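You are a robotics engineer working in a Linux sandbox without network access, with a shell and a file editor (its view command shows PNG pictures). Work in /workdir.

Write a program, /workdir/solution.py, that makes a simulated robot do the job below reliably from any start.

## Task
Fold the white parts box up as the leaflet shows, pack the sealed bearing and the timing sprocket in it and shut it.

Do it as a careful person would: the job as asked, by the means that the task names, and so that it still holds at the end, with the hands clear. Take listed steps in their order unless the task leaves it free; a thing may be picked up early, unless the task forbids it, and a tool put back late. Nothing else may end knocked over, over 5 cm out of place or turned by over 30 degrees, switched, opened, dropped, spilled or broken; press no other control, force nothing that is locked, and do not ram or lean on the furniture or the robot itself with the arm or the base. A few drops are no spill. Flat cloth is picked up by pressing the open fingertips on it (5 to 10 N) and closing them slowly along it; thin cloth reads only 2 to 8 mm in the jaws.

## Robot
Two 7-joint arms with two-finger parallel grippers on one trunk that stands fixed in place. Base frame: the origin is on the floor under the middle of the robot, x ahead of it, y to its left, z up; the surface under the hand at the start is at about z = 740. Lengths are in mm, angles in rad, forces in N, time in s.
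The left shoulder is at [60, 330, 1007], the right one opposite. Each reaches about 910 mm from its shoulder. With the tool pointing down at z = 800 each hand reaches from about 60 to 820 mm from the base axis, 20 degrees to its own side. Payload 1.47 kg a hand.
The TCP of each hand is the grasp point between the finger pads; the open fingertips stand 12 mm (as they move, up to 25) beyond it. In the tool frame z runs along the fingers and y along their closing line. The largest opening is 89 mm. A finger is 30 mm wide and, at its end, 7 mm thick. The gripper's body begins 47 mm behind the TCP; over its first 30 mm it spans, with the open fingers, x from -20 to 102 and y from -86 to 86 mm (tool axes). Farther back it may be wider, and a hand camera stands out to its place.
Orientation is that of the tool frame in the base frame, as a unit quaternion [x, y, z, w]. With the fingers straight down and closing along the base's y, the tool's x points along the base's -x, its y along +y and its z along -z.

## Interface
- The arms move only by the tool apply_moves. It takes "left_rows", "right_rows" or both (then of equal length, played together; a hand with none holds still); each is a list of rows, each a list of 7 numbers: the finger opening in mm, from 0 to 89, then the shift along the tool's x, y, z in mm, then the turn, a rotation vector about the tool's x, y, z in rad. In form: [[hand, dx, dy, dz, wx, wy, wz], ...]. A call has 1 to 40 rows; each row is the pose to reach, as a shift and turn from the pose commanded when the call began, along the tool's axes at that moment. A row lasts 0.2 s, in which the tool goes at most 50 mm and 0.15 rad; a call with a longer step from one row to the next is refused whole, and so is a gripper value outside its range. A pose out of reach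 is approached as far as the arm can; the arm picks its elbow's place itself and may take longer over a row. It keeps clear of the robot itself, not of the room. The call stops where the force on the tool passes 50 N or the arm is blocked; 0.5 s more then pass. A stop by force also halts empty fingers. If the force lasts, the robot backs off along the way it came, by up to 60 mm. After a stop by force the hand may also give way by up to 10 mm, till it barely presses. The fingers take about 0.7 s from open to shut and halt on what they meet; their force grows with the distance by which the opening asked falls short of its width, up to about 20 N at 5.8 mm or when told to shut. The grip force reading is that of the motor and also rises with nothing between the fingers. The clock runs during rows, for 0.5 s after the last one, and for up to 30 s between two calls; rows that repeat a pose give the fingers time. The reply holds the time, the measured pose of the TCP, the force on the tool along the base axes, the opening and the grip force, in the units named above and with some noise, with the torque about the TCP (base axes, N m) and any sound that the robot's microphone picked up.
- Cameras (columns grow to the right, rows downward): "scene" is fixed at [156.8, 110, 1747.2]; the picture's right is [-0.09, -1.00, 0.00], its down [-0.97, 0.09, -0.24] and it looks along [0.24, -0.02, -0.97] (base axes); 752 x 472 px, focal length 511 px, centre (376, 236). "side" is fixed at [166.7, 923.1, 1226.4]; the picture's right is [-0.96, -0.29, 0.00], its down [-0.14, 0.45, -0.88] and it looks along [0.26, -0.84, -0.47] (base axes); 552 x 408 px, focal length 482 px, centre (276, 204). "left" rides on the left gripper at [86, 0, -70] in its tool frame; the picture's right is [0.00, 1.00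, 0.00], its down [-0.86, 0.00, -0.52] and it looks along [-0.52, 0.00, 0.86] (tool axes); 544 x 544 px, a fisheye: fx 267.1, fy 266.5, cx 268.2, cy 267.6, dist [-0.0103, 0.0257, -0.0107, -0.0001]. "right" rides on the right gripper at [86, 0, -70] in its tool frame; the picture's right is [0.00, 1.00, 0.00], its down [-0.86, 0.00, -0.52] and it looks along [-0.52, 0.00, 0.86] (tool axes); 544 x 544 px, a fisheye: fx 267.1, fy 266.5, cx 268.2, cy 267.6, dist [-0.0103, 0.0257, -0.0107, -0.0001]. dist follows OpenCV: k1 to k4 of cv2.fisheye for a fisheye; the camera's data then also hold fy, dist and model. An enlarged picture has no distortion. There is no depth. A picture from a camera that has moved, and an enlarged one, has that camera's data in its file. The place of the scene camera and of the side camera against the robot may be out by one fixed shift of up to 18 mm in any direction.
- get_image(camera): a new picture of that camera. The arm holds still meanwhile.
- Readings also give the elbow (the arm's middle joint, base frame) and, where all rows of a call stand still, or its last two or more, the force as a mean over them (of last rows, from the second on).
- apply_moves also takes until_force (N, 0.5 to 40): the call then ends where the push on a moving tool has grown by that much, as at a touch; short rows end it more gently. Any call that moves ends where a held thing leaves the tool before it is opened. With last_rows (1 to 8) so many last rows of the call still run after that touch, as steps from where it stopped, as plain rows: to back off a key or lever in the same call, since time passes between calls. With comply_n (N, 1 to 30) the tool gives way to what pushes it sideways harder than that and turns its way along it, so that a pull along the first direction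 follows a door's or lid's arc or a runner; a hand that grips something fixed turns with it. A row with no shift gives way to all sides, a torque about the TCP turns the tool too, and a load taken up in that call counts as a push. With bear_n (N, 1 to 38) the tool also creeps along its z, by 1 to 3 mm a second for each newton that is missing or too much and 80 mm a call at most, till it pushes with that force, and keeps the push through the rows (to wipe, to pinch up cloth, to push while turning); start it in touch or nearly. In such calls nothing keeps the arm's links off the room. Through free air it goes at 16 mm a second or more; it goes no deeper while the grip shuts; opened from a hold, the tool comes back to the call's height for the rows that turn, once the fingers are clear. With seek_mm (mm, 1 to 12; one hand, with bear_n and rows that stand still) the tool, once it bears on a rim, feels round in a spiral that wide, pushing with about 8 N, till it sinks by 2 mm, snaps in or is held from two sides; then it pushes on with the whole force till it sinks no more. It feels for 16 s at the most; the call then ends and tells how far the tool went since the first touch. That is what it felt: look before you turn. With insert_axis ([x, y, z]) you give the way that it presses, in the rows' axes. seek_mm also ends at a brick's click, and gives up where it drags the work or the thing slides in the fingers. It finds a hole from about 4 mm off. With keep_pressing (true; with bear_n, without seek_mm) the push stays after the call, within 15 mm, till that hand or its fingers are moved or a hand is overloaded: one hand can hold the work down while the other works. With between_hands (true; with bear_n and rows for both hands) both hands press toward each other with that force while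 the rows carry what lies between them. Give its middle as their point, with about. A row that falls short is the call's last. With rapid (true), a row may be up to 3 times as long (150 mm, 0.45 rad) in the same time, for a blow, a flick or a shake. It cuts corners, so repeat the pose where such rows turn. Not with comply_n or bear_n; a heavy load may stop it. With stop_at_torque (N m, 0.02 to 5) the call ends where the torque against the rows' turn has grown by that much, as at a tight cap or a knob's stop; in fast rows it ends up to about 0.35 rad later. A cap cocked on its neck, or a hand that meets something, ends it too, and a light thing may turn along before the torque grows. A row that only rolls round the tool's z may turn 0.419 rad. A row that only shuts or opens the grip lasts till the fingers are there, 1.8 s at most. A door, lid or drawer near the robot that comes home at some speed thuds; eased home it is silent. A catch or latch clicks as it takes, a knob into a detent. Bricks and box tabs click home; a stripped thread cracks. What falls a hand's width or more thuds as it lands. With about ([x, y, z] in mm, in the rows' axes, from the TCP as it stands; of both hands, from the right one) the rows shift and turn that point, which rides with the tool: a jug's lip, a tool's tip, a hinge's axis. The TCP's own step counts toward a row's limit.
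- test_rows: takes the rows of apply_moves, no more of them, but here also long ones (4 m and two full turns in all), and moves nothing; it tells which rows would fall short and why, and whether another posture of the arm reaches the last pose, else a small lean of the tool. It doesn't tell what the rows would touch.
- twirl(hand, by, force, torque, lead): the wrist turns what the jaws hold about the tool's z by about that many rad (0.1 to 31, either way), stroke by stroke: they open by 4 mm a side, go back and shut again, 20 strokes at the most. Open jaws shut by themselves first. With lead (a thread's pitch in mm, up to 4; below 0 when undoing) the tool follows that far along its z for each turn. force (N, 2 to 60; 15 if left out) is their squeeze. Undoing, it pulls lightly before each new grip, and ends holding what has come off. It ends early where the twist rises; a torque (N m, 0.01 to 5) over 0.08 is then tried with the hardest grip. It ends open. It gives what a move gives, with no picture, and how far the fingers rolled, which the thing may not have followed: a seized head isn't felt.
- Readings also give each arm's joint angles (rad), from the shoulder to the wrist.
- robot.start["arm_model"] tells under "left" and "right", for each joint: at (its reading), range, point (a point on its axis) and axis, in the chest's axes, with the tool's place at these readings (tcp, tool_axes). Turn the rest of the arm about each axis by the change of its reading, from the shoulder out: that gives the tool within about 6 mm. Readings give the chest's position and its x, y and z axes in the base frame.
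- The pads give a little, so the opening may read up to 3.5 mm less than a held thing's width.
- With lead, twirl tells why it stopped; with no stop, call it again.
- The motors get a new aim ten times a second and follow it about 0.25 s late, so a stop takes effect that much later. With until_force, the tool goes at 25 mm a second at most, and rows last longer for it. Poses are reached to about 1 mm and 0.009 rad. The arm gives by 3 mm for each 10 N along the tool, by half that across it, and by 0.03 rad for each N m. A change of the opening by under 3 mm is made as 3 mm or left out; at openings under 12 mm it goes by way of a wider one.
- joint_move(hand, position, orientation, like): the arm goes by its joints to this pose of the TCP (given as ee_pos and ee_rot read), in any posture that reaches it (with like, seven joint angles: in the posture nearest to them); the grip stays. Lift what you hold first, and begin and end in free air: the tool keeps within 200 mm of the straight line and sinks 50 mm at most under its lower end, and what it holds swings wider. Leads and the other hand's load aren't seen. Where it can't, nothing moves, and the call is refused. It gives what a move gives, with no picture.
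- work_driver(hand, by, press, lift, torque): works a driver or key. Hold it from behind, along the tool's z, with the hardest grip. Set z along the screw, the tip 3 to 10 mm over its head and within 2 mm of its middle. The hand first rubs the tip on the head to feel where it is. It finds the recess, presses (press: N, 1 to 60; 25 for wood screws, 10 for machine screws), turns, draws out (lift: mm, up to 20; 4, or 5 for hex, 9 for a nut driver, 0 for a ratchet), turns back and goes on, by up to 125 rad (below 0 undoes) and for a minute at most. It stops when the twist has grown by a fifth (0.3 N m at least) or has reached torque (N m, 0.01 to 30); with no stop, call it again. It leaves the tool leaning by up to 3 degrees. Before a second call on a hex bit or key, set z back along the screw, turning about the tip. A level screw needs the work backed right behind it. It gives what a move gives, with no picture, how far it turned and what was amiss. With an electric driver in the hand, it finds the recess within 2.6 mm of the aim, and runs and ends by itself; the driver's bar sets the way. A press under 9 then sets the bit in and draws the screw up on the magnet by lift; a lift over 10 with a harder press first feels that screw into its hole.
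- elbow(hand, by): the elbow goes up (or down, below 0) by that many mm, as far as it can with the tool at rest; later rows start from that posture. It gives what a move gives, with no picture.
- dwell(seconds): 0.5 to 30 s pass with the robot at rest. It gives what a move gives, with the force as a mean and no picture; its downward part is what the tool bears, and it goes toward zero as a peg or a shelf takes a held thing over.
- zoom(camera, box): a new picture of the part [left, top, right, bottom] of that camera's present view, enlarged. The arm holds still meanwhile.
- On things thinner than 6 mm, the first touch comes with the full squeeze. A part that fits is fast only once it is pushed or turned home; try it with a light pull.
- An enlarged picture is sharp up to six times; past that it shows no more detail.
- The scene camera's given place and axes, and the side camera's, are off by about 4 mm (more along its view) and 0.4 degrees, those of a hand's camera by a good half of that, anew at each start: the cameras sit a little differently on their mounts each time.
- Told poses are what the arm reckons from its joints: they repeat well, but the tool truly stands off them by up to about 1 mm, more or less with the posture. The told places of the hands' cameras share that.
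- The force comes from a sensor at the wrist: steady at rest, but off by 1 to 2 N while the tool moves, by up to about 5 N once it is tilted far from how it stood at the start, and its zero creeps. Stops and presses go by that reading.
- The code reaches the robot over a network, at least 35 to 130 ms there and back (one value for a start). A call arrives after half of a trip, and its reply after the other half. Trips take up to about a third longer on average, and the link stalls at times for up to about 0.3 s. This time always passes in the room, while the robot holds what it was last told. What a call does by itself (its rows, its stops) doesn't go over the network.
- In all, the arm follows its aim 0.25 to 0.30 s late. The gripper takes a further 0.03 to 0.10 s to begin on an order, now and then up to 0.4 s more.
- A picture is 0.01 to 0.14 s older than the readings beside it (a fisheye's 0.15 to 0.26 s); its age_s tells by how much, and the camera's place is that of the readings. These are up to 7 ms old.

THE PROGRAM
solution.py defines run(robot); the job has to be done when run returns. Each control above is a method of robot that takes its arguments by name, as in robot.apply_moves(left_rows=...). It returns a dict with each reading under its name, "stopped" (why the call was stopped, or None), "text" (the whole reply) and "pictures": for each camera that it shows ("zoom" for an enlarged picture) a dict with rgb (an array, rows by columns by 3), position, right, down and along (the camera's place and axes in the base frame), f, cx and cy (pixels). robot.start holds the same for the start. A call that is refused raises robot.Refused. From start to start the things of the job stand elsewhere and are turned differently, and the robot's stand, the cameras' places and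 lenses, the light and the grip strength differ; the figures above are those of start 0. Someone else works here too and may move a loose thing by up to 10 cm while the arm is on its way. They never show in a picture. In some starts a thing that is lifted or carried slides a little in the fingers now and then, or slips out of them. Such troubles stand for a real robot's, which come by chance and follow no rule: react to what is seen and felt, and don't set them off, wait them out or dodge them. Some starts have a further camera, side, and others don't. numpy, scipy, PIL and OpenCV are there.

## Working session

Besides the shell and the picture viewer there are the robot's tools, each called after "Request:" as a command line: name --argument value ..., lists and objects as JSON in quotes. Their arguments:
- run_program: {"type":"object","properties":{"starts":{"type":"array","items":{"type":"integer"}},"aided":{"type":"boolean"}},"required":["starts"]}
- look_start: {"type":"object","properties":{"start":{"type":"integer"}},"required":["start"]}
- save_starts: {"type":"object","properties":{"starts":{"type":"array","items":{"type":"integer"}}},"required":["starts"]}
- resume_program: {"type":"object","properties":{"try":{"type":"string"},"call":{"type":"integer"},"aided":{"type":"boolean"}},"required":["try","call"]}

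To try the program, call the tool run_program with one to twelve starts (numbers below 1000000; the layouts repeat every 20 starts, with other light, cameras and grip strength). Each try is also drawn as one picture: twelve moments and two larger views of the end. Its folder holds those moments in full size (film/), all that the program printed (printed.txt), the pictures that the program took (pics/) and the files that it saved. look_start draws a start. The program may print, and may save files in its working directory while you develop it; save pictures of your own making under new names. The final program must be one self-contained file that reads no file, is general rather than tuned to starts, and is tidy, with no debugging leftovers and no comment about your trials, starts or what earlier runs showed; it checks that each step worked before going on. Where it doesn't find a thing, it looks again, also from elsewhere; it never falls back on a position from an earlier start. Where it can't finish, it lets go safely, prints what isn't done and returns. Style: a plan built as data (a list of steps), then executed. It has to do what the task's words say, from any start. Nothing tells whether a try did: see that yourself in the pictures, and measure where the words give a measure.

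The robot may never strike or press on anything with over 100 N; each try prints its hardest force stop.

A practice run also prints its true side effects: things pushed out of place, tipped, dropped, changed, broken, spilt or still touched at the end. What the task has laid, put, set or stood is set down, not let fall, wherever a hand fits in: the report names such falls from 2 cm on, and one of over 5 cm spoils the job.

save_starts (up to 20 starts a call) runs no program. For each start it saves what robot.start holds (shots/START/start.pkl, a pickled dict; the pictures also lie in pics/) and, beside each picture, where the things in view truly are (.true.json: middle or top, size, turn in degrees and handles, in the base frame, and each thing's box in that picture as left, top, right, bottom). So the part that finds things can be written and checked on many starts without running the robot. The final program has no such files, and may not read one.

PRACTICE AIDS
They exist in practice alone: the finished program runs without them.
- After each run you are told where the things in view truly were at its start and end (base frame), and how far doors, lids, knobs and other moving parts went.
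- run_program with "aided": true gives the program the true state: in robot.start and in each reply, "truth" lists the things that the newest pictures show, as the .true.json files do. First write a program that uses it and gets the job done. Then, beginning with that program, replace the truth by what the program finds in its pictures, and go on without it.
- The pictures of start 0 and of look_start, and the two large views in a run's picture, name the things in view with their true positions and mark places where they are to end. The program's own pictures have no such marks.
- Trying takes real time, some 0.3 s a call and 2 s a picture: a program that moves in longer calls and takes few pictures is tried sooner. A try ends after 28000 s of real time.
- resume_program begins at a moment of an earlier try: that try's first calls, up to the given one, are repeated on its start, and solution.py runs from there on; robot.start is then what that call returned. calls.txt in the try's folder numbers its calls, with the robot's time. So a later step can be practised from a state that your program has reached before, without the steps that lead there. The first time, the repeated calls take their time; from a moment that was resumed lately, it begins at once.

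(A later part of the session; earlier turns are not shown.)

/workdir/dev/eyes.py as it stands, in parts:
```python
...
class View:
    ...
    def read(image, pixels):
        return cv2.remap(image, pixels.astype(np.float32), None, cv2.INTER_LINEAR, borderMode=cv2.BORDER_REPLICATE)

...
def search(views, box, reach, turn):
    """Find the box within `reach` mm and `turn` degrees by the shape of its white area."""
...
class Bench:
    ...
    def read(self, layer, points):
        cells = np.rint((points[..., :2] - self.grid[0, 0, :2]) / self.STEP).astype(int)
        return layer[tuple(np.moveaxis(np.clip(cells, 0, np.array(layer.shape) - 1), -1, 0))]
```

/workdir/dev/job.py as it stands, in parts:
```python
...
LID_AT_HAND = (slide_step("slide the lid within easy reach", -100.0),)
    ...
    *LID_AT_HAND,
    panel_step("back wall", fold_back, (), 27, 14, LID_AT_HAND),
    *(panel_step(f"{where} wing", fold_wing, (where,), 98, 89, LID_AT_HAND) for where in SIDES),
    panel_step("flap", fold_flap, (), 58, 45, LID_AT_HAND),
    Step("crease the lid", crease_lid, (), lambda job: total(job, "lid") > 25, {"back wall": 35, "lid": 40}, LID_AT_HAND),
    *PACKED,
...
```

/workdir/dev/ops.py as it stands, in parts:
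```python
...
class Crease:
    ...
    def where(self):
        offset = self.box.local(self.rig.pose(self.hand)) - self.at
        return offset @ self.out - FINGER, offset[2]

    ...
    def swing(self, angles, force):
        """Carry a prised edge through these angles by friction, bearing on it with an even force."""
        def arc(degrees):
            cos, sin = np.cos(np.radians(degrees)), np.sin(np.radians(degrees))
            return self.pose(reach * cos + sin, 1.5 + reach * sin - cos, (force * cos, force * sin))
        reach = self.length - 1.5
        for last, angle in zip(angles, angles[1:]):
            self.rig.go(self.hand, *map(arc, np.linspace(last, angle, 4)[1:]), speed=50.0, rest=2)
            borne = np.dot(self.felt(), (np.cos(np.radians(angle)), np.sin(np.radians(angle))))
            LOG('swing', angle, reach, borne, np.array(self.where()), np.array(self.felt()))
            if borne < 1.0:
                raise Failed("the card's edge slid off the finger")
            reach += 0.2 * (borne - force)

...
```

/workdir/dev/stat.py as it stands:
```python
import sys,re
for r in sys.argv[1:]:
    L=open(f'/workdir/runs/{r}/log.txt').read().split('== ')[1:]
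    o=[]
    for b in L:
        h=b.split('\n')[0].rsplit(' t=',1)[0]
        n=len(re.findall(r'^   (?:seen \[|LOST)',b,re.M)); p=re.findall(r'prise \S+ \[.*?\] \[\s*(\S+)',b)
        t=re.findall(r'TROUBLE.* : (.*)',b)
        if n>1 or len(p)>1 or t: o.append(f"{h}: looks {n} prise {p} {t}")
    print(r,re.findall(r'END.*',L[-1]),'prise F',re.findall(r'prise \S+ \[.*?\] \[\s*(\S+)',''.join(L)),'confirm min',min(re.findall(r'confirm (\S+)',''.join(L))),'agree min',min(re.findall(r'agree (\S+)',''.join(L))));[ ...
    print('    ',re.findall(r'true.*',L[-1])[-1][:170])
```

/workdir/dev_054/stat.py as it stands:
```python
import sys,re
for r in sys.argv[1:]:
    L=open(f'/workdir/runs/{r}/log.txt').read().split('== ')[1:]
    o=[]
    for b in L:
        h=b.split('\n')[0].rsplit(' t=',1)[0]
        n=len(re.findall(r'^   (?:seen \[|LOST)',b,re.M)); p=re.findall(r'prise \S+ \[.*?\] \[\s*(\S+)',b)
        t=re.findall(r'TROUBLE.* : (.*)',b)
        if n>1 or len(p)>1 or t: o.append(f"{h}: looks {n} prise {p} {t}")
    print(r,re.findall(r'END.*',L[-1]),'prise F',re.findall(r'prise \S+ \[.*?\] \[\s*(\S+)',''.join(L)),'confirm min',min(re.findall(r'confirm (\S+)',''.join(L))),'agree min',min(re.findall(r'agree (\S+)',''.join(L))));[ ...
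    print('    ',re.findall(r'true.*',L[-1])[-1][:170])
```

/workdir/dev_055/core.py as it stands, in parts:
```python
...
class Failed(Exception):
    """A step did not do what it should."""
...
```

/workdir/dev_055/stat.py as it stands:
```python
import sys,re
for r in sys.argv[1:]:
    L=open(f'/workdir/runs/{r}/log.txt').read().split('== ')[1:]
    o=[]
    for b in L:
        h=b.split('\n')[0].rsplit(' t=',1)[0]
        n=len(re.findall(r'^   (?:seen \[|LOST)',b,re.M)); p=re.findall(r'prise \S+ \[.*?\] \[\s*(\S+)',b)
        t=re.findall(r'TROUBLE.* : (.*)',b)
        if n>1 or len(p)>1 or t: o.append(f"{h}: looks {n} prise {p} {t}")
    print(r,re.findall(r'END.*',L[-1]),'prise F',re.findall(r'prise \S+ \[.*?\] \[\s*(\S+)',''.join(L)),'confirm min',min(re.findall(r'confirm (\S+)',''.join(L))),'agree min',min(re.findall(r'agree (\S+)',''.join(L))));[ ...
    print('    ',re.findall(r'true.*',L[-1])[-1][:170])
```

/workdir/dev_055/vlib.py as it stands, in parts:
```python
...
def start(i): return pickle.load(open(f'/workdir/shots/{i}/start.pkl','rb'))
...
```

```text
truly, at the start (base frame, mm): white parts box middle [578.0, -23.0, 741.0], turned 21.0 degrees; sealed bearing middle [474.0, -251.0, 749.0], turned -131.0 degrees; white parts box inside top [577.0, -21.0, 743.0], turned 21.0 degrees; timing sprocket middle [670.0, -269.0, 750.0], turned -104.0 degrees; white parts box left back ear middle [432.0, 47.0, 741.0], turned to 0.0 degrees (shut 90.0, open 0.0); white parts box back wall middle [536.0, 87.0, 741.0], turned to -0.0 degrees (shut 90.0, open 0.0); white parts box left lid wing middle [400.0, 159.0, 741.0], turned to 0.0 degrees (shut 90.0, open 0.0); white parts box left side middle [473.0, -62.0, 741.0], turned to 0.0 degrees (shut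 90.0, open 0.0); white parts box lid middle [496.0, 192.0, 741.0], turned to 0.0 degrees (shut 90.0, open 0.0); white parts box right back ear middle [641.0, 126.0, 741.0], turned to 0.0 degrees (shut 90.0, open 0.0); white parts box left front ear middle [515.0, -172.0, 741.0], turned to -0.0 degrees (shut 90.0, open 0.0); white parts box right lid wing middle [590.0, 231.0, 741.0], turned to 0.0 degrees (shut 90.0, open 0.0); white parts box lid flap middle [458.0, 292.0, 741.0], turned to 0.0 degrees (shut 90.0, open 0.0); white parts box right side middle [683.0, 17.0, 741.0], turned to 0.0 degrees (shut 90.0, open 0.0); white parts box front wall middle [620.0, -132.0, 741.0], turned to -0.0 degrees (shut 90.0, open 0.0); white parts box wall top middle [630.0, -159.0, 741.0], turned to -0.0 degrees (shut 90.0, open 0.0)
truly, at the end (base frame, mm): sealed bearing middle [451.0, -98.0, 752.0], turned -113.0 degrees; white parts box inside top [486.0, -94.0, 743.0], turned 1.0 degrees; timing sprocket middle [520.0, -96.0, 753.0], turned -88.0 degrees; white parts box wall top middle [489.0, -184.0, 793.0], turned to 89.2 degrees (shut 90.0, open 0.0); white parts box lid flap middle [488.0, -176.0, 769.0], turned to 86.6 degrees (shut 90.0, open 0.0); white parts box front wall middle [489.0, -187.0, 767.0], turned to 89.4 degrees (shut 90.0, open 0.0); white parts box inner wall middle [489.0, -180.0, 767.0], turned to 90.0 degrees (shut 90.0, open 0.0); white parts box left lid wing middle [407.0, -94.0, 772.0], turned to 97.7 degrees (shut 90.0, open 0.0); white parts box lid middle [486.0, -88.0, 791.0], turned to 93.1 degrees (shut 90.0, open 0.0); white parts box left side middle [400.0, -98.0, 767.0], turned to 89.4 degrees (shut 90.0, open 0.0); white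 parts box right lid wing middle [566.0, -90.0, 772.0], turned to 97.9 degrees (shut 90.0, open 0.0); white parts box right side middle [573.0, -93.0, 767.0], turned to 89.4 degrees (shut 90.0, open 0.0); white parts box back wall middle [484.0, -3.0, 767.0], turned to 87.6 degrees (shut 90.0, open 0.0)
truly, parts that move: white parts box left back ear turns from 90 (shut) to 0 (open) degrees: 0 at the start, -26.3 to 172 on the way, 89.5 at the end; white parts box back wall turns from 90 (shut) to 0 (open) degrees: -0 at the start, -1.4 to 89.2 on the way, 87.6 at the end; white parts box left lid wing turns from 90 (shut) to 0 (open) degrees: 0 at the start, 0 to 172 on the way, 97.7 at the end; white parts box left side turns from 90 (shut) to 0 (open) degrees: 0 at the start, 0 to 145.6 on the way, 89.4 at the end; white parts box lid turns from 90 (shut) to 0 (open) degrees: 0 at the start, -1.7 to 93.1 on the way, 93.1 at the end; white parts box right back ear turns from 90 (shut) to 0 (open) degrees: 0 at the start, -19.1 to 171.3 on the way, 89.5 at the end; white parts box left front ear turns from 90 (shut) to 0 (open) degrees: -0 at the start, -26.4 to 170.7 on the way, 89.6 at the end; white parts box right lid wing turns from 90 (shut) to 0 (open) degrees: 0 at the start, 0 to 172 on the way, 97.9 at the end
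The box is folded, packed and shut.

start 51: the program ran to its end; ended at 1109 s after 650 calls; force stops 0; side effects: none; picture: runs/061_start51/film.png
truly, at the start (base frame, mm): white parts box middle [494.0, 223.0, 741.0], turned 9.0 degrees; sealed bearing middle [436.0, -96.0, 749.0], turned 75.0 degrees; white parts box inside top [493.0, 224.0, 743.0], turned 9.0 degrees; timing sprocket middle [531.0, -137.0, 750.0], turned -98.0 degrees; white parts box left side middle [383.0, 206.0, 741.0], turned to 0.0 degrees (shut 90.0, open 0.0); white parts box left back ear middle [365.0, 321.0, 741.0], turned to 0.0 degrees (shut 90.0, open 0.0); white parts box left front ear middle [401.0, 90.0, 741.0], turned to -0.0 degrees (shut 90.0, open 0.0); white parts box back wall middle [476.0, 339.0, 741.0], turned to -0.0 degrees (shut 90.0, open 0.0); white parts box front wall middle [512.0, 107.0, 741.0], turned to -0.0 degrees (shut 90.0, open 0.0); white parts box wall top middle [516.0, 78.0, 741.0], turned to -0.0 degrees (shut 90.0, open 0.0); white parts box right side middle [604.0, 240.0, 741.0], turned to 0.0 degrees (shut 90.0, open 0.0); white parts box inner wall middle [520.0, 50.0, 741.0], turned to 0.0 degrees (shut 90.0, open 0.0); white parts box right back ear middle [586.0, 355.0, 741.0], turned to 0.0 degrees (shut 90.0, open 0.0); white parts box left lid wing middle [357.0, 437.0, 741.0], turned to 0.0 degrees (shut 90.0, open 0.0); white parts box right front ear middle [622.0, 124.0, 741.0], turned to -0.0 degrees (shut 90.0, open 0.0); white parts box lid middle [458.0, 449.0, 741.0], turned to 0.0 degrees (shut 90.0, open 0.0)
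truly, at the end (base frame, mm): white parts box middle [481.0, -93.0, 741.0], turned 0.0 degrees; sealed bearing middle [446.0, -93.0, 752.0], turned 2.0 degrees; white parts box inside top [481.0, -92.0, 743.0], turned 0.0 degrees; white parts box wall top middle [481.0, -182.0, 793.0], turned to 89.7 degrees (shut 90.0, open 0.0); white parts box front wall middle [481.0, -185.0, 767.0], turned to 89.4 degrees (shut 90.0, open 0.0); white parts box lid flap middle [481.0, -174.0, 769.0], turned to 86.5 degrees (shut 90.0, open 0.0); white parts box inner wall middle [481.0, -178.0, 767.0], turned to 89.5 degrees (shut 90.0, open 0.0); white parts box lid middle [481.0, -86.0, 791.0], turned to 93.2 degrees (shut 90.0, open 0.0); white parts box left lid wing middle [401.0, -90.0, 771.0], turned to 96.0 degrees (shut 90.0, open 0.0); white parts box left side middle [394.0, -94.0, 767.0], turned to 89.4 degrees (shut 90.0, open 0.0); white parts box right lid wing middle [560.0, -89.0, 771.0], turned to 97.5 degrees (shut 90.0, open 0.0); white parts box right side middle [568.0, -93.0, 767.0], turned to 89.4 degrees (shut 90.0, open 0.0); white parts box left back ear middle [422.0, -5.0, 767.0], turned to 89.5 degrees (shut 90.0, open 0.0); white parts box back wall middle [480.0, -1.0, 767.0], turned to 87.6 degrees (shut 90.0, open 0.0); white parts box right back ear middle [539.0, -5.0, 767.0], turned to 89.5 degrees (shut 90.0, open 0.0)
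truly, parts that move: white parts box left side turns from 90 (shut) to 0 (open) degrees: 0 at the start, 0 to 145.5 on the way, 89.4 at the end; white parts box left back ear turns from 90 (shut) to 0 (open) degrees: 0 at the start, -25.9 to 170.2 on the way, 89.5 at the end; white parts box left front ear turns from 90 (shut) to 0 (open) degrees: -0 at the start, -25.9 to 170 on the way, 89.6 at the end; white parts box back wall turns from 90 (shut) to 0 (open) degrees: -0 at the start, -0.1 to 90.1 on the way, 87.6 at the end; white parts box front wall turns from 90 (shut) to 0 (open) degrees: -0 at the start, -0 to 90.7 on the way, 89.4 at the end; white parts box wall top turns from 90 (shut) to 0 (open) degrees: -0 at the start, -0 to 98.3 on the way, 89.7 at the end; white parts box right side turns from 90 (shut) to 0 (open) degrees: 0 at the start, 0 to 142.8 on the way, 89.4 at the end; white parts box inner wall turns from 90 (shut) to 0 (open) degrees: 0 at the start, 0 to 108.5 on the way, 89.5 at the end
TROUBLE pack the bearing : the jaws did not get the bearing
The box is folded, packed and shut.

start 52: the program ran to its end; ended at 1016 s after 577 calls; force stops 0; side effects: none; picture: runs/061_start52/film.png
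truly, at the start (base frame, mm): white parts box middle [514.0, 125.0, 741.0], turned -18.0 degrees; sealed bearing middle [635.0, -197.0, 749.0], turned -134.0 degrees; white parts box inside top [514.0, 126.0, 743.0], turned -18.0 degrees; timing sprocket middle [471.0, -218.0, 750.0], turned 19.0 degrees; white parts box left side middle [407.0, 160.0, 741.0], turned to 0.0 degrees (shut 90.0, open 0.0); white parts box left back ear middle [444.0, 271.0, 741.0], turned to 0.0 degrees (shut 90.0, open 0.0); white parts box inner wall middle [459.0, -41.0, 741.0], turned to 0.0 degrees (shut 90.0, open 0.0); white parts box back wall middle [550.0, 236.0, 741.0], turned to -0.0 degrees (shut 90.0, open 0.0); white parts box wall top middle [468.0, -14.0, 741.0], turned to -0.0 degrees (shut 90.0, open 0.0); white parts box left front ear middle [370.0, 48.0, 741.0], turned to -0.0 degrees (shut 90.0, open 0.0); white parts box front wall middle [477.0, 13.0, 741.0], turned to -0.0 degrees (shut 90.0, open 0.0); white parts box left lid wing middle [490.0, 377.0, 741.0], turned to 0.0 degrees (shut 90.0, open 0.0); white parts box lid middle [586.0, 342.0, 741.0], turned to 0.0 degrees (shut 90.0, open 0.0); white parts box right side middle [620.0, 89.0, 741.0], turned to 0.0 degrees (shut 90.0, open 0.0); white parts box right back ear middle [657.0, 200.0, 741.0], turned to 0.0 degrees (shut 90.0, open 0.0); white parts box right front ear middle [583.0, -22.0, 741.0], turned to -0.0 degrees (shut 90.0, open 0.0)
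truly, at the end (base frame, mm): white parts box middle [511.0, -94.0, 741.0], turned 0.0 degrees; sealed bearing middle [477.0, -95.0, 752.0], turned -97.0 degrees; white parts box inside top [511.0, -92.0, 743.0], turned 0.0 degrees; timing sprocket middle [544.0, -96.0, 753.0], turned 74.0 degrees; white parts box wall top middle [510.0, -183.0, 793.0], turned to 89.0 degrees (shut 90.0, open 0.0); white parts box front wall middle [510.0, -186.0, 767.0], turned to 89.4 degrees (shut 90.0, open 0.0); white parts box lid flap middle [510.0, -174.0, 769.0], turned to 86.5 degrees (shut 90.0, open 0.0); white parts box inner wall middle [510.0, -179.0, 767.0], turned to 90.2 degrees (shut 90.0, open 0.0); white parts box lid middle [511.0, -87.0, 791.0], turned to 93.2 degrees (shut 90.0, open 0.0); white parts box left lid wing middle [431.0, -90.0, 771.0], turned to 96.7 degrees (shut 90.0, open 0.0); white parts box left side middle [424.0, -94.0, 767.0], turned to 89.4 degrees (shut 90.0, open 0.0); white parts box right lid wing middle [590.0, -91.0, 771.0], turned to 97.7 degrees (shut 90.0, open 0.0); white parts box right side middle [597.0, -95.0, 767.0], turned to 89.4 degrees (shut 90.0, open 0.0); white parts box back wall middle [511.0, -2.0, 767.0], turned to 87.6 degrees (shut 90.0, open 0.0)
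truly, parts that move: white parts box left side turns from 90 (shut) to 0 (open) degrees: 0 at the start, 0 to 145 on the way, 89.4 at the end; white parts box left back ear turns from 90 (shut) to 0 (open) degrees: 0 at the start, -24.5 to 171.6 on the way, 89.5 at the end; white parts box inner wall turns from 90 (shut) to 0 (open) degrees: 0 at the start, 0 to 109.8 on the way, 90.2 at the end; white parts box back wall turns from 90 (shut) to 0 (open) degrees: -0 at the start, -0.1 to 90 on the way, 87.6 at the end; white parts box wall top turns from 90 (shut) to 0 (open) degrees: -0 at the start, -0 to 98.2 on the way, 89 at the end; white parts box left front ear turns from 90 (shut) to 0 (open) degrees: -0 at the start, -24.5 to 168.9 on the way, 89.6 at the end; white parts box front wall turns from 90 (shut) to 0 (open) degrees: -0 at the start, -0 to 90.7 on the way, 89.4 at the end; white parts box left lid wing turns from 90 (shut) to 0 (open) degrees: 0 at the start, 0 to 170.6 on the way, 96.7 at the end
The box is folded, packed and shut.

start 54: the program ran to its end; ended at 1021 s after 595 calls; force stops 0; side effects: none; picture: runs/061_start54/film.png
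truly, at the start (base frame, mm): white parts box middle [386.0, 69.0, 741.0], turned 8.0 degrees; sealed bearing middle [290.0, -230.0, 749.0], turned -171.0 degrees; white parts box inside top [386.0, 71.0, 743.0], turned 8.0 degrees; timing sprocket middle [499.0, -281.0, 750.0], turned 106.0 degrees; leaflet middle [644.0, 175.0, 873.0], turned -91.0 degrees; white parts box right side middle [497.0, 85.0, 741.0], turned to 0.0 degrees (shut 90.0, open 0.0); white parts box right back ear middle [481.0, 201.0, 741.0], turned to 0.0 degrees (shut 90.0, open 0.0); white parts box back wall middle [370.0, 186.0, 741.0], turned to -0.0 degrees (shut 90.0, open 0.0); white parts box right front ear middle [513.0, -31.0, 741.0], turned to -0.0 degrees (shut 90.0, open 0.0); white parts box front wall middle [402.0, -47.0, 741.0], turned to -0.0 degrees (shut 90.0, open 0.0); white parts box left side middle [275.0, 54.0, 741.0], turned to 0.0 degrees (shut 90.0, open 0.0); white parts box right lid wing middle [455.0, 314.0, 741.0], turned to 0.0 degrees (shut 90.0, open 0.0); white parts box left back ear middle [259.0, 170.0, 741.0], turned to 0.0 degrees (shut 90.0, open 0.0); white parts box lid middle [354.0, 297.0, 741.0], turned to 0.0 degrees (shut 90.0, open 0.0); white parts box wall top middle [406.0, -75.0, 741.0], turned to -0.0 degrees (shut 90.0, open 0.0); white parts box inner wall middle [410.0, -103.0, 741.0], turned to 0.0 degrees (shut 90.0, open 0.0)
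truly, at the end (base frame, mm): white parts box middle [360.0, -95.0, 741.0], turned 1.0 degrees; sealed bearing middle [325.0, -97.0, 752.0], turned -161.0 degrees; white parts box inside top [360.0, -93.0, 743.0], turned 1.0 degrees; white parts box wall top middle [362.0, -183.0, 793.0], turned to 88.1 degrees (shut 90.0, open 0.0); white parts box front wall middle [362.0, -186.0, 767.0], turned to 89.4 degrees (shut 90.0, open 0.0); white parts box lid flap middle [362.0, -175.0, 769.0], turned to 86.5 degrees (shut 90.0, open 0.0); white parts box inner wall middle [362.0, -179.0, 768.0], turned to 91.1 degrees (shut 90.0, open 0.0); white parts box right front ear middle [419.0, -181.0, 767.0], turned to 89.6 degrees (shut 90.0, open 0.0); white parts box lid middle [359.0, -88.0, 791.0], turned to 93.3 degrees (shut 90.0, open 0.0); white parts box left lid wing middle [280.0, -93.0, 771.0], turned to 96.7 degrees (shut 90.0, open 0.0); white parts box left side middle [273.0, -97.0, 767.0], turned to 89.4 degrees (shut 90.0, open 0.0); white parts box right lid wing middle [439.0, -89.0, 771.0], turned to 97.5 degrees (shut 90.0, open 0.0); white parts box right side middle [446.0, -92.0, 767.0], turned to 89.4 degrees (shut 90.0, open 0.0); white parts box left back ear middle [299.0, -8.0, 767.0], turned to 89.5 degrees (shut 90.0, open 0.0); white parts box back wall middle [357.0, -2.0, 767.0], turned to 87.6 degrees (shut 90.0, open 0.0); white parts box right back ear middle [416.0, -5.0, 767.0], turned to 89.5 degrees (shut 90.0, open 0.0)
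truly, parts that move: white parts box right side turns from 90 (shut) to 0 (open) degrees: 0 at the start, 0 to 144.6 on the way, 89.4 at the end; white parts box right back ear turns from 90 (shut) to 0 (open) degrees: 0 at the start, -23.3 to 171.5 on the way, 89.5 at the end; white parts box back wall turns from 90 (shut) to 0 (open) degrees: -0 at the start, -0.1 to 90.5 on the way, 87.6 at the end; white parts box right front ear turns from 90 (shut) to 0 (open) degrees: -0 at the start, -23.4 to 171.2 on the way, 89.6 at the end; white parts box front wall turns from 90 (shut) to 0 (open) degrees: -0 at the start, -0 to 90.7 on the way, 89.4 at the end; white parts box left side turns from 90 (shut) to 0 (open) degrees: 0 at the start, 0 to 145.4 on the way, 89.4 at the end; white parts box right lid wing turns from 90 (shut) to 0 (open) degrees: 0 at the start, 0 to 172 on the way, 97.5 at the end; white parts box left back ear turns from 90 (shut) to 0 (open) degrees: 0 at the start, -25.6 to 171.5 on the way, 89.5 at the end
The box is folded, packed and shut.
```

```bash
cd /workdir; cp -r dev dev_061; for d in runs/061_start*; do echo -n "$(basename $d) swing: "; grep ' swing ' $d/log.txt | awk '{printf "%s ",$4}'; echo -n " | confirm: "; grep confirm $d/log.txt | tail -6 | awk '{printf "%s ",$2}'; echo -n " | B: "; sed -n '/== fold the back wall/,$p' $d/log.txt | grep '   seen \[' | grep -o ' B=[0-9]*\( L=-\?[0-9]*\)\?' | tr -d '\n' | sed 's/ L=/\//g; s/B=//g'; echo; done; grep -h 'VISION ERR\|LOST\|TROUBLE\|MSG' runs/061_start*/log.txt | cut -c1-150 | sort | uniq -c | sort -rn | head -40; cd dev; python3 stat.py 061
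```

```text
061_start40 swing: 4.4 5.5 4.8 6.1 6.7 5.4 5.8 4.7  | confirm: 0.97 0.81 0.83 0.88 0.86 0.56  | B:  25/-2 24/-2 23/-3 23/-3 22/37 22/37 22/37 86/93
061_start41 swing: 3.0 3.5 5.8 5.7 5.4 5.8 6.7 6.1  | confirm: 0.98 0.83 0.80 0.93 0.92 0.68  | B:  25/-2 24/-2 23/-3 22/-3 26/28 26/28 26/28 87/94
061_start42 swing: 4.8 4.3 5.7 6.6 6.8 5.4 4.7 7.0  | confirm: 0.89 0.84 0.75 0.75 0.85 0.62  | B:  25/-2 24/-2 23/-3 22/-3 23/36 23/37 23/37 86/93
061_start43 swing: 4.0 4.6 4.9 5.9 6.8 5.7 5.5 6.0  | confirm: 0.99 0.80 0.78 0.84 0.82 0.53  | B:  26/-2 25/-2 24/-3 23/-3 24/34 24/34 24/34 86/94
061_start44 swing: 4.7 6.3 5.5 5.8 6.7 5.8 4.4 4.0  | confirm: 0.98 0.97 0.87 0.88 0.91 0.64  | B:  25/-2 24/-3 23/-3 22/-4 27/28 26/28 27/28 86/94
061_start45 swing: 3.0 4.8 6.3 6.0 6.6 4.8 5.3 6.0  | confirm: 0.95 0.93 0.93 0.84 0.96 0.67  | B:  26/-2 24/-2 23/-3 22/-3 24/34 24/35 24/35 86/94
061_start46 swing: 2.8 5.3 5.7 5.7 6.7 6.1 5.7 5.9  | confirm: 0.98 0.80 0.90 0.84 0.86 0.54  | B:  25/-2 24/-2 23/-3 23/-3 24/35 24/35 24/35 86/94
061_start49 swing: 4.7 4.9 6.1 6.5 6.1 5.4 5.9 5.5  | confirm: 0.86 0.87 0.80 0.83 0.85 0.66  | B:  26/-2 24/-3 23/-3 22/-4 22/37 22/37 22/37 86/94
061_start50 swing: 3.6 6.3 5.5 6.2 6.1 5.3 5.7 6.8  | confirm: 0.97 0.85 0.86 0.88 0.88 0.60  | B:  24 23/-1 22/-2 21/-2 24/35 23/35 23/35 86/94
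061_start51 swing: 4.5 4.7 5.5 6.5 5.7 5.6 6.0 5.4  | confirm: 0.99 0.87 0.80 0.76 0.78 0.62  | B:  26/-2 24/-3 23/-3 23/-3 24/35 24/35 24/35 24/36 86/94
061_start52 swing: 4.6 5.2 6.3 5.6 7.3 3.9 6.1 5.3  | confirm: 0.96 0.93 0.73 0.81 0.82 0.56  | B:  26/-2 24/-3 23/-3 23/-4 25/34 25/34 25/34 86/94
061_start54 swing: 1.8 7.0 5.4 5.5 6.6 5.4 3.9 6.2  | confirm: 0.91 0.65 0.70 0.75 0.85 0.54  | B:  25/-2 23/-3 23/-3 22/-3 28/26 27/26 27/26 87/93
     12   MSG heard: click, click
      8   MSG stopped in row 4 (right hand): the held thing left the tool; the commanded pose is now the measured one
      6   MSG stopped in row 5 (right hand): the held thing left the tool; the commanded pose is now the measured one
      1 TROUBLE pack the bearing : the jaws did not get the bearing
      1 TROUBLE move the bearing out of the way : the jaws did not get the bearing
      1   MSG stopped in row 3 (right hand): the held thing left the tool; the commanded pose is now the measured one
      1    VISION ERR [1.  0.2 0.1] {'S-': 5, 'I': -4}
      1    VISION ERR [-1.4 -0.9 -0. ] {'T': -8, 'I': 10}
      1    VISION ERR [-1.   0.3 -0.1] {'S-': 5}
      1    VISION ERR [-0.8 -0.9  0.1] {'S-': 5}
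      1    VISION ERR [-0.5 -2.1 -0.3] {}
      1    VISION ERR [-0.5 -1.1  0.2] {'T': -5}
      1    VISION ERR [-0.5 -0.8 -0.4] {'T': -10, 'I': 12}
      1    VISION ERR [-0.4 -0.9 -0.2] {'T': -10, 'I': 13}
      1    VISION ERR [-0.4 -0.9  0.5] {'S-': 5}
      1    VISION ERR [-0.3 -2.1  0.4] {}
      1    VISION ERR [-0.3 -0.9  0.1] {'T': -9, 'I': 12}
      1    VISION ERR [-0.3 -0.6  0.2] {'S-': 5}
      1    VISION ERR [-0.2 -2.2 -0.2] {}
      1    VISION ERR [-0.2 -1.4  0.1] {'T': -9, 'I': 12}
      1    VISION ERR [-0.1 -1.1 -0.1] {'T': -5}
      1    VISION ERR [-0.1 -1.  -0. ] {'T': -5}
      1    VISION ERR [-0.1 -1.   0. ] {'T': -5}
      1    VISION ERR [-0.1 -0.6 -0.3] {'T': -5}
      1    VISION ERR [-0.1 -0.6 -0.1] {'T': -6}
      1    VISION ERR [-0.  -1.2  0.1] {'T': -5}
      1    VISION ERR [-0.  -0.4  0.1] {'I': -6}
      1    VISION ERR [ 1.2 -0.4  0.1] {'S-': 5}
      1    VISION ERR [ 0.9 -1.4  0.1] {'T': -11, 'I': 14}
      1    VISION ERR [ 0.9 -0.2  0.4] {'S-': 4}
      1    VISION ERR [ 0.7 -0.6  0.2] {'T': -6}
      1    VISION ERR [ 0.6 -1.7  0.3] {'T': -11, 'I': 13}
      1    VISION ERR [ 0.6 -1.5 -0. ] {'T': -6}
      1    VISION ERR [ 0.6 -1.2 -0.3] {'T': -10, 'I': 12}
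      1    VISION ERR [ 0.6 -0.9 -0.2] {'I': -6}
      1    VISION ERR [ 0.6 -0.9  0.3] {'I': -6}
      1    VISION ERR [ 0.6 -0.8 -0.2] {'T': -6}
      1    VISION ERR [ 0.6 -0.7  0.2] {'S-': 5, 'I': -6}
      1    VISION ERR [ 0.5 -1.  -0.2] {'T': -11, 'I': 13}
      1    VISION ERR [ 0.5 -0.8  0. ] {'I': -6}Traceback (most recent call last):
  File "/workdir/dev/stat.py", line 3, in <module>
    L=open(f'/workdir/runs/{r}/log.txt').read().split('== ')[1:]
      ~~~~^^^^^^^^^^^^^^^^^^^^^^^^^^^^^^
FileNotFoundError: [Errno 2] No such file or directory: '/workdir/runs/061/log.txt'
```

```bash
cd /workdir/dev; python3 - <<'E'
s=open('ops.py').read()
s=s.replace('''        reach = self.length - 1.5
''','''        away, z = self.where()
        reach = np.hypot(away, z - 1.5)
''')
open('ops.py','w').write(s)
s=open('job.py').read()
s=s.replace('fold_back, (), 27, 14, LID_AT_HAND)','fold_back, (), 25, 8, LID_AT_HAND)').replace('{"back wall": 35, "lid": 40}','{"back wall": 25, "lid": 34}')
open('job.py','w').write(s)
E
cat mock.py; ls ../shots | head -50 | tr '\n' ' '; python3 - <<'E'
import glob,re,numpy as np
rows={}
for f in sorted(glob.glob('/workdir/runs/05[3-5]_start*/log.txt')+glob.glob('/workdir/runs/061_start*/log.txt')):
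    n=int(re.search(r'start(\d+)',f).group(1))%20
    l=[x for x in open(f) if x.startswith('   got')]
    if not l: continue
    v=[float(x) for x in re.findall(r'-?\d+\.?\d*',l[0])]
    rows[n]=v
for n in sorted(rows):
    v=rows[n]; b=np.array(v[7:9]); s=np.array(v[9:11]); sh=np.array([60,-330])
    print(n,v[:3],'spot',v[6],b,s,'reach',int(np.linalg.norm(b-sh)),int(np.linalg.norm(s-sh)),'apart',int(np.linalg.norm(b-s)))
E
```

```text
import sys,os,pickle,copy; sys.path.insert(0,'/workdir'); os.makedirs('/tmp/mock',exist_ok=True); os.chdir('/tmp/mock')
for f in ('log.txt','looks.pkl'):
    if os.path.exists(f): os.remove(f)
import numpy as np, solution as S
from scipy.spatial.transform import Rotation as R
n=sys.argv[1] if len(sys.argv)>1 else '8'
L=pickle.load(open(f'/workdir/runs/050_start{n}/looks.pkl','rb'))
class Robot:
    class Refused(Exception): pass
    def __init__(s):
        s.start=pickle.load(open(f'/workdir/shots/{n}/start.pkl','rb')); s.r={k:v for k,v in s.start.items() if k!='pictures'}; s.r['text']=''; s.k=0; s.calls=0; s.pics=0
    def out(s,t): s.r['clock']+=t+.1; s.calls+=1; return dict(s.r)
    def apply_moves(s,**kw):
        for k,rows in kw.items():
            h=k[:-5]; p=np.array(s.r[h+'_ee_pos']); q=R.from_quat(s.r[h+'_ee_rot']); a=np.zeros(7); assert 1<=len(rows)<=40
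            for b in np.array(rows):
                d=np.linalg.norm(b[1:4]-a[1:4]); w=(R.from_rotvec(a[4:]).inv()*R.from_rotvec(b[4:])).as_rotvec()
                assert 0<=b[0]<=89 and d<=50 and (np.linalg.norm(w)<=.15 or (d<1e-6 and np.hypot(*w[:2])<1e-6 and abs(w[2])<.419)),(d,w); a=b
            s.r[h+'_ee_pos']=list(p+q.apply(a[1:4])); s.r[h+'_ee_rot']=list((q*R.from_rotvec(a[4:])).as_quat()); s.r[h+'_width']=a[0]
        return s.out(.2*len(rows)+.5)
    def joint_move(s,hand,position,orientation,like):
        s.r[hand+'_ee_pos']=position; s.r[hand+'_ee_rot']=orientation; s.r[hand+'_joint angles']=like; return s.out(2)
    def dwell(s,seconds): return s.out(seconds)
    def get_image(s,camera):
        s.pics+=1
        if camera not in S.HANDS: return s.out(0)
        h,p,_=L[s.k%4]; s.k+=1; return dict(s.out(0),pictures={camera:p})
S.Crease.felt=lambda s:(5,0); S.Job.confirm=lambda s,h:None; S.is_holding=lambda r:True; S.Rig.bear=lambda s,w,**k:(s.move({h:[p] for h,(p,f) in w.items()},speed=20,rest=2),setattr(s,'clicks',s.clicks+(s.force('right')[0]==0 and 'roll' in S.CUR['step'])),0)[2]
S._track=lambda v,b,p,e:b.folded(e); S.refine0=S.refine; fp=S.find_part
S.find_part=lambda v,n,m,h,*b: fp(v,n,m,h,*b) if h[0]>200 else (S.SCORES.get(n) and np.array(m) if h[0]>100 else S.CUR['job'].parts[n] if abs(S.CUR['job'].parts[n]-m).max()<66 else None)
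S.refine=lambda v,b,*a,**k: S.refine0(v,b,*a,**k) if 'find' in S.CUR['step'] else b
X0=float(sys.argv[2]) if len(sys.argv)>2 else None
if X0: S.free_spot=lambda b:S.Box(X0,0,0)
lim=np.array(pickle.load(open(f'/workdir/shots/{n}/start.pkl','rb'))['arm_model']['left']['range']); W={}
_mv=S.Rig.move
def mv(s,ways,**k):
    for h,way in ways.items():
        for p in list(way)[::4]+[list(way)[-1]]:
            q=s.arms[h].upright_posture(p); m=np.minimum(q-lim[:,0],lim[:,1]-q); e=np.linalg.norm(s.arms[h].forward(q)[0]-p[:3])
            if e>1: m[3]=-9
            key=S.CUR['step'],h
            if key not in W or m.min()<W[key][0]: W[key]=m.min(),m.argmin()+1,p,q
    _mv(s,ways,**k)
if X0: S.Rig.move=mv
r=Robot(); S.run(r)
for k,v in W.items():
    if v[0]<.3: print(k,'%.2f j%d'%v[:2],*v[2:])
pass; print(r.r['clock'],r.calls,r.pics)
0 1 10 11 12 13 14 15 16 17 18 19 2 3 4 5 6 7 8 9 0 [484.9, 128.2, 23.9] spot 450.0 [ 466. -148.] [294.2 -72.3] reach 444 348 apart 187
1 [394.8, 213.5, 22.1] spot 405.0 [285. -21.] [ 432.3 -150. ] reach 382 413 apart 195
2 [521.1, -59.0, 9.1] spot 510.0 [ 655. -306.] [ 666.2 -234.1] reach 595 613 apart 72
3 [470.2, 29.4, 22.1] spot 450.0 [ 276.6 -210. ] [ 545.7 -211.7] reach 247 499 apart 269
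4 [394.4, 107.2, -3.4] spot 450.0 [ 436.6 -236. ] [ 522.8 -247.2] reach 388 470 apart 86
5 [463.4, 171.8, -4.3] spot 450.0 [ 431. -228.] [ 560.  -125.7] reach 384 540 apart 164
6 [497.7, 157.8, 5.2] spot 450.0 [ 506. -143.] [593.3 -74. ] reach 483 591 apart 111
7 [489.4, 56.5, 1.6] spot 450.0 [ 324. -251.] [ 422.6 -283.4] reach 275 365 apart 103
8 [466.9, 93.9, 30.3] spot 475.0 [ 448.7 -127.1] [ 681.7 -140. ] reach 438 650 apart 233
9 [422.8, 106.8, 28.1] spot 450.0 [ 370.2 -217.8] [ 548.4 -270.1] reach 329 492 apart 185
10 [577.6, -23.6, 20.9] spot 480.0 [ 474. -252.] [ 670. -270.] reach 421 612 apart 196
11 [494.1, 221.0, 8.8] spot 480.0 [436.2 -96.2] [ 531.8 -137.9] reach 442 509 apart 104
12 [513.3, 123.1, -18.4] spot 510.0 [ 634. -198.] [ 471.  -219.4] reach 588 425 apart 164
13 [534.8, 59.8, -20.4] spot 510.0 [ 542.2 -216.2] [ 732.  -181.3] reach 495 688 apart 192
14 [386.4, 68.0, 7.9] spot 355.0 [ 291.8 -229.8] [ 499.5 -282. ] reach 252 442 apart 214
15 [406.1, 131.2, -5.2] spot 450.0 [ 493.8 -111.8] [ 575.7 -115.7] reach 485 558 apart 81
16 [563.7, 98.8, -1.6] spot 480.0 [ 410.2 -138.2] [ 537.2 -242.9] reach 399 485 apart 164
17 [504.0, 112.6, -19.3] spot 480.0 [416.2 -99.3] [601.5 -86.9] reach 424 593 apart 185
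18 [507.7, 127.5, -11.4] spot 480.0 [ 589.3 -173.8] [ 459.4 -122.6] reach 551 450 apart 139
19 [503.5, 183.3, 39.4] spot 480.0 [444.7 -60.2] [ 653.4 -186.3] reach 469 610 apart 243
```

```bash
cd /workdir/dev; cat > x2.py <<'E'

_PEEK=PEEK
def PEEK(job,tag):
    _PEEK(job,tag)
    if FAULTS and FAULTS[0][0] in CUR['step'] and FAULTS[0][1]==tag:
        if len(FAULTS[0])>2 and FAULTS[0][2]>0: FAULTS[0]=(*FAULTS[0][:2],FAULTS[0][2]-1); return
        FAULTS.pop(0); raise Failed('injected at '+tag)
E
./mk -r 061_start44 'shut the lid' PEEKS=True "FAULTS=[('shut','over'),('shut','aimed'),('shut','in')]" x2.py
```

```text
061_start44 shut the lid call 548
```

Request:
resume_program --try "061_start44" --call 548 --aided true

```text
start 44: the program ran to its end; ended at 1118 s after 98 calls; force stops 0; side effects: none; picture: runs/062_start44/film.png
truly, at the start (base frame, mm): white parts box middle [395.0, 109.0, 741.0], turned -4.0 degrees; sealed bearing middle [436.0, -235.0, 749.0], turned -146.0 degrees; white parts box inside top [395.0, 110.0, 743.0], turned -4.0 degrees; timing sprocket middle [522.0, -245.0, 750.0], turned 61.0 degrees; white parts box right side middle [506.0, 102.0, 741.0], turned to 0.0 degrees (shut 90.0, open 0.0); white parts box right front ear middle [499.0, -16.0, 741.0], turned to -0.0 degrees (shut 90.0, open 0.0); white parts box front wall middle [387.0, -8.0, 741.0], turned to -0.0 degrees (shut 90.0, open 0.0); white parts box right back ear middle [514.0, 218.0, 741.0], turned to 0.0 degrees (shut 90.0, open 0.0); white parts box wall top middle [386.0, -37.0, 741.0], turned to -0.0 degrees (shut 90.0, open 0.0); white parts box back wall middle [402.0, 226.0, 741.0], turned to -0.0 degrees (shut 90.0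, open 0.0); white parts box inner wall middle [384.0, -66.0, 741.0], turned to 0.0 degrees (shut 90.0, open 0.0); white parts box left side middle [283.0, 116.0, 741.0], turned to -0.0 degrees (shut 90.0, open 0.0); white parts box left front ear middle [275.0, -2.0, 741.0], turned to -0.0 degrees (shut 90.0, open 0.0); white parts box left back ear middle [290.0, 232.0, 741.0], turned to 0.0 degrees (shut 90.0, open 0.0); white parts box right lid wing middle [511.0, 335.0, 741.0], turned to 0.0 degrees (shut 90.0, open 0.0); leaflet middle [789.0, 228.0, 873.0], turned -78.0 degrees
truly, at the end (base frame, mm): white parts box middle [394.0, -64.0, 741.0], turned -3.0 degrees; sealed bearing middle [427.0, -19.0, 752.0], turned 155.0 degrees; white parts box inside top [394.0, -62.0, 743.0], turned -3.0 degrees; timing sprocket middle [438.0, -115.0, 753.0], turned 162.0 degrees; white parts box wall top middle [390.0, -153.0, 793.0], turned to 88.4 degrees (shut 90.0, open 0.0); white parts box front wall middle [390.0, -156.0, 767.0], turned to 89.5 degrees (shut 90.0, open 0.0); white parts box inner wall middle [390.0, -149.0, 768.0], turned to 92.1 degrees (shut 90.0, open 0.0); white parts box lid flap middle [390.0, -145.0, 767.0], turned to 85.3 degrees (shut 90.0, open 0.0); white parts box left front ear middle [333.0, -150.0, 766.0], turned to 89.6 degrees (shut 90.0, open 0.0); white parts box right front ear middle [447.0, -155.0, 767.0], turned to 89.6 degrees (shut 90.0, open 0.0); white parts box lid middle [394.0, -58.0, 791.0], turned to 93.2 degrees (shut 90.0, open 0.0); white parts box left lid wing middle [313.0, -57.0, 770.0], turned to 93.1 degrees (shut 90.0, open 0.0); white parts box left side middle [308.0, -60.0, 767.0], turned to 91.1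 degrees (shut 90.0, open 0.0); white parts box right lid wing middle [474.0, -64.0, 771.0], turned to 97.2 degrees (shut 90.0, open 0.0); white parts box right side middle [481.0, -68.0, 767.0], turned to 89.4 degrees (shut 90.0, open 0.0); white parts box left back ear middle [341.0, 27.0, 766.0], turned to 89.5 degrees (shut 90.0, open 0.0)
truly, parts that move: white parts box right side turns from 90 (shut) to 0 (open) degrees: 0 at the start, 0 to 143.6 on the way, 89.4 at the end; white parts box right front ear turns from 90 (shut) to 0 (open) degrees: -0 at the start, -20.5 to 170.3 on the way, 89.6 at the end; white parts box front wall turns from 90 (shut) to 0 (open) degrees: -0 at the start, -0 to 90.7 on the way, 89.5 at the end; white parts box right back ear turns from 90 (shut) to 0 (open) degrees: 0 at the start, -20.5 to 172 on the way, 89.5 at the end; white parts box wall top turns from 90 (shut) to 0 (open) degrees: -0 at the start, -0 to 98.2 on the way, 88.4 at the end; white parts box back wall turns from 90 (shut) to 0 (open) degrees: -0 at the start, -0.1 to 90.5 on the way, 88.1 at the end; white parts box inner wall turns from 90 (shut) to 0 (open) degrees: 0 at the start, 0 to 109.4 on the way, 92.1 at the end; white parts box left side turns from 90 (shut) to 0 (open) degrees: -0 at the start, -0 to 146.2 on the way, 91.1 at the end
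TROUBLE shut the lid : injected at over
TROUBLE shut the lid : injected at aimed
TROUBLE shut the lid : injected at in
The box is folded, packed and shut.
```

```bash
cd /workdir; cat runs/062*/log.txt | sed 's/S-[=?][0-9]* S+[=?][0-9]* Ef.*I[=?][0-9]* B/B/' | cut -c1-200
```

```text
== shut the lid t=971 call=548
   confirm 0.65 moved 1.3
   over | L [ 0.4 45.5 79.7] F[-0.1  0.3  1.2] w0 R [ -0.  -97.1  38.6] F[ 0.8 -1.9  0.2] w0 | B=90 L=60 W-=98 W+=98 P=57 [-0.1 -1.1] 0
TROUBLE shut the lid : injected at over
   true [451.2 -93.9   0.7] B?88 L=34 W-=98 W+=98 P=57 b[-33.3  -3.7  12. ] s[33.8  0.5 13. ] tilt 0
   seen [451.8 -95.1   0.7] B=44 L=35 W-=97 W+=99 P=59 agree 0.97
   parts b[-33.  -2.] s[34.2  2.6] ['bearing', 'sprocket']
   confirm 0.57 moved 1.4
   over | L [ 0.3 45.2 79.6] F[-0.1  0.7  1. ] w0 R [ -0.3 -97.2  38.8] F[ 0.3 -1.9  0. ] w0 | B=90 L=60 W-=98 W+=98 P=57 [-0.8 -1.2] 0
   flap | L [ 0.4 45.3 79.3] F[0.4 0.3 0.1] w0 R [ -0.1 -87.6 103.3] F[ 0.2 -0.2  0.7] w0 | B=90 L=70 W-=98 W+=98 P=57 [-0.8 -1.2] 0
   aimed | L [ 0.4 98.7 37.5] F[ 0.   2.9 -0.2] w0 R [  0.9 -79.1  90. ] F[-0.1 -4.2  1.6] w0 | B=86 L=77 W-=98 W+=98 P=87 [-0.1 -0.5] 0
TROUBLE shut the lid : injected at aimed
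   true [394.  -62.8  -3.3] B=51 L=45 W-=93 W+=98 P=58 b[30.3 47.6 12. ] s[ 47.3 -54.5  13. ] tilt 0
   seen [394.6 -64.2  -3. ] B=49 L=46 W-=96 W+=98 P=58 agree 0.94
   VISION ERR [ 0.6 -1.4  0.3] {'I': -4}
   parts b[30.5 48.7] s[ 47.  -52.5] ['bearing', 'sprocket']
   confirm 0.60 moved 1.5
   over | L [-0.1 44.9 79. ] F[-0.6  0.5  1.4] w0 R [ -0.2 -96.8  38.3] F[-0.3 -0.1  0.1] w0 | B=90 L=62 W-=93 W+=98 P=57 [-0.8 -1.2] 0
   flap | L [ 0.1 45.1 78.6] F[-0.3  0.4  0.1] w0 R [  0.1 -87.5 102.7] F[-0.6 -0.4  0.5] w0 | B=87 L=72 W-=93 W+=98 P=57 [-0.8 -1.2] 0
   aimed | L [-0.1 98.1 37.9] F[-0.9  3.1 -0.6] w0 R [  0.6 -77.9  90.2] F[-0.2 -3.5  1.4] w0 | B=86 L=75 W-=93 W+=98 P=93 [-0.8 -1.2] 0
   in | L [-0.  97.6 38. ] F[-0.3  2.9 -0.6] w0 R [  0.7 -82.   60.6] F[-0.3 -3.3  0.5] w0 | B=87 L=84 W-=93 W+=97 P=96 [-0.5 -0.5] 0
TROUBLE shut the lid : injected at in
   true [394.3 -62.2  -3.3] B?88 L=84 W-=93 W+=97 P=92 b[30. 47. 12.] s[ 47.  -55.2  13. ] tilt 0
   seen [394.8 -63.2  -3. ] B=86 L=85 W-=96 W+=98 P=83 agree 1.00
   VISION ERR [ 0.4 -1.1  0.3] {'I': -4, 'P': -9}
   parts b[30.4 47.7] s[ 46.8 -53.5] ['bearing', 'sprocket']
   confirm 0.96 moved 1.2
   pressed | L [ 0.  97.5 37.8] F[ 0.1 -0.3 -0.3] w0 R [ -0.4 -66.4  54.5] F[-0.6 -0.1  0.1] w0 | B=88 L=93 W-=93 W+=97 P=85 [-0.4 -1.1] 0
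   true [394.4 -64.2  -2.9] B?88 L=93 W-=93 W+=97 P=85 b[30.3 46.7 12. ] s[ 46.1 -48.6  13. ] tilt 0
   seen [395.  -65.1  -2.6] B=87 L=94 W-=96 W+=98 P=86 agree 1.00
   VISION ERR [ 0.6 -0.9  0.3] {'I': -5}
   parts b[30.4 49.3] s[ 46. -52.] ['bearing', 'sprocket']
END t= 1118.1
```

View /workdir/runs/062_start44/film.png

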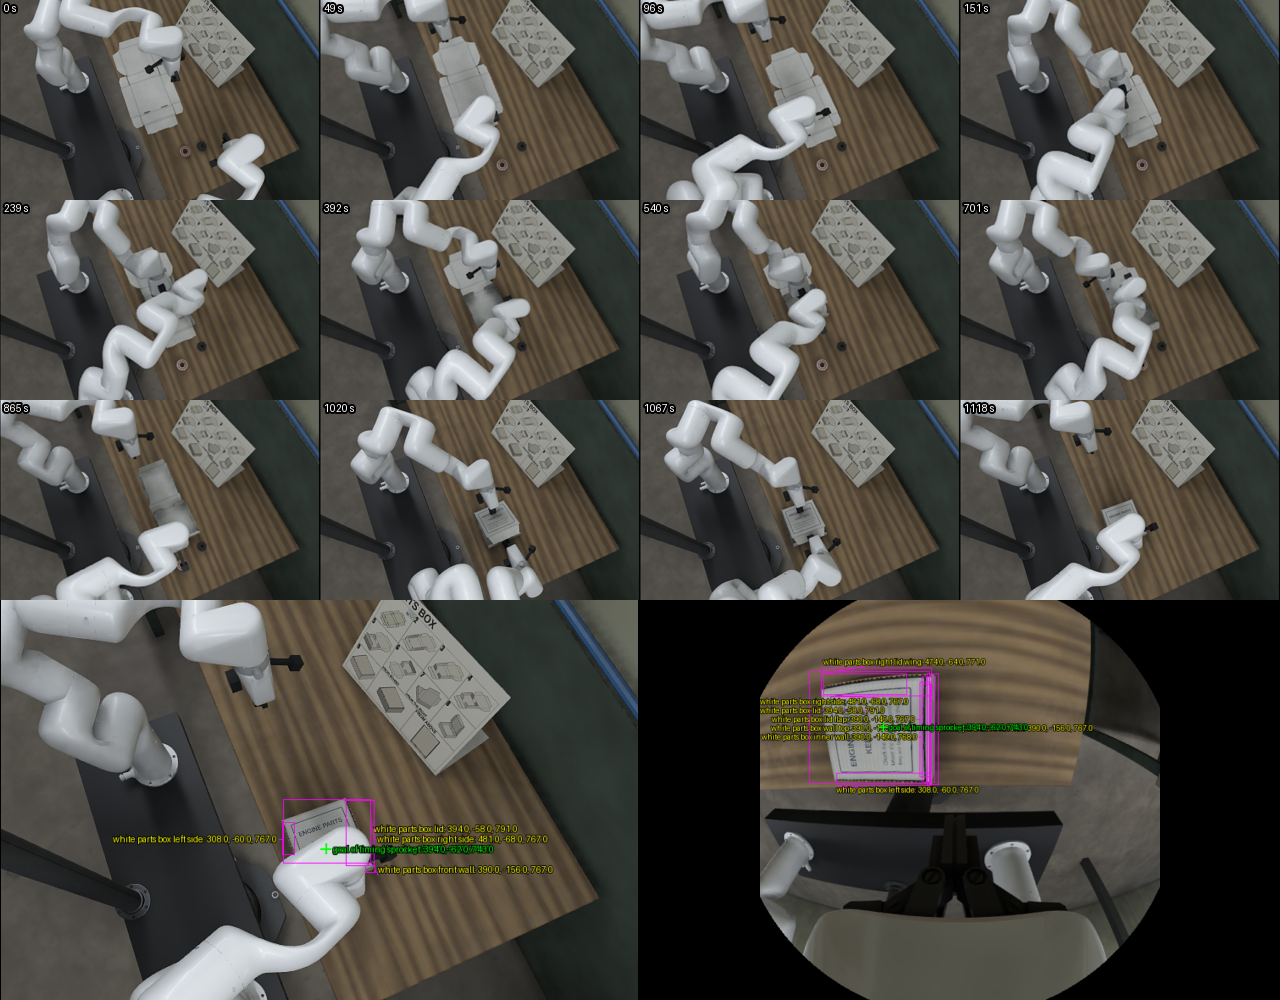

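```bash
cd /workdir/runs/062_start44; awk '$1+0>=583 && $1+0<=606' calls.txt | cut -c1-170; ls film | tr '\n' ' '; ls pics | tr '\n' ' ' | cut -c1-1500; grep -c joint_move ../061_start*/calls.txt
```

```text
583 1025.6 s get_image
584 1028.0 s apply_moves
585 1029.6 s apply_moves
586 1031.4 s apply_moves
587 1031.5 s get_image
588 1032.5 s apply_moves
589 1034.1 s apply_moves
590 1034.9 s apply_moves
591 1036.5 s apply_moves
592 1037.3 s apply_moves
593 1038.1 s apply_moves
594 1040.1 s apply_moves
595 1041.3 s apply_moves
596 1041.4 s get_image
597 1041.5 s get_image
598 1045.8 s apply_moves
599 1047.0 s apply_moves
600 1049.6 s apply_moves
601 1052.0 s apply_moves
602 1052.1 s get_image
603 1052.2 s get_image
604 1053.9 s apply_moves
605 1056.3 s apply_moves
606 1060.9 s apply_moves
00_0s.png 01_49s.png 02_96s.png 03_151s.png 04_239s.png 05_392s.png 06_540s.png 07_701s.png 08_865s.png 09_1020s.png 10_1067s.png 11_1118s.png 606_right.json 606_right.png 611_right.json 611_right.png 612_left.json 612_left.png 616_scene.json 616_scene.png 627_left.json 627_left.png 628_right.json 628_right.png 633_right.json 633_right.png 634_left.json 634_left.png 638_scene.json 638_scene.png 641_scene.json 641_scene.png 645_scene.json 645_scene.png 654_left.json 654_left.png 655_right.json 655_right.png 660_right.json 660_right.png 661_left.json 661_left.png 665_scene.json 665_scene.png 668_scene.json 668_scene.png 672_scene.json 672_scene.png 674_scene.json 674_scene.png 683_left.json 683_left.png 684_right.json 684_right.png 689_right.json 689_right.png 690_left.json 690_left.png 696_scene.json 696_scene.png 703_left.json 703_left.png 704_right.json 704_right.png 
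../061_start40/calls.txt:10
../061_start41/calls.txt:12
../061_start42/calls.txt:9
../061_start43/calls.txt:9
../061_start44/calls.txt:7
../061_start45/calls.txt:8
../061_start46/calls.txt:11
../061_start49/calls.txt:7
../061_start50/calls.txt:8
../061_start51/calls.txt:11
../061_start52/calls.txt:6
../061_start54/calls.txt:12
```

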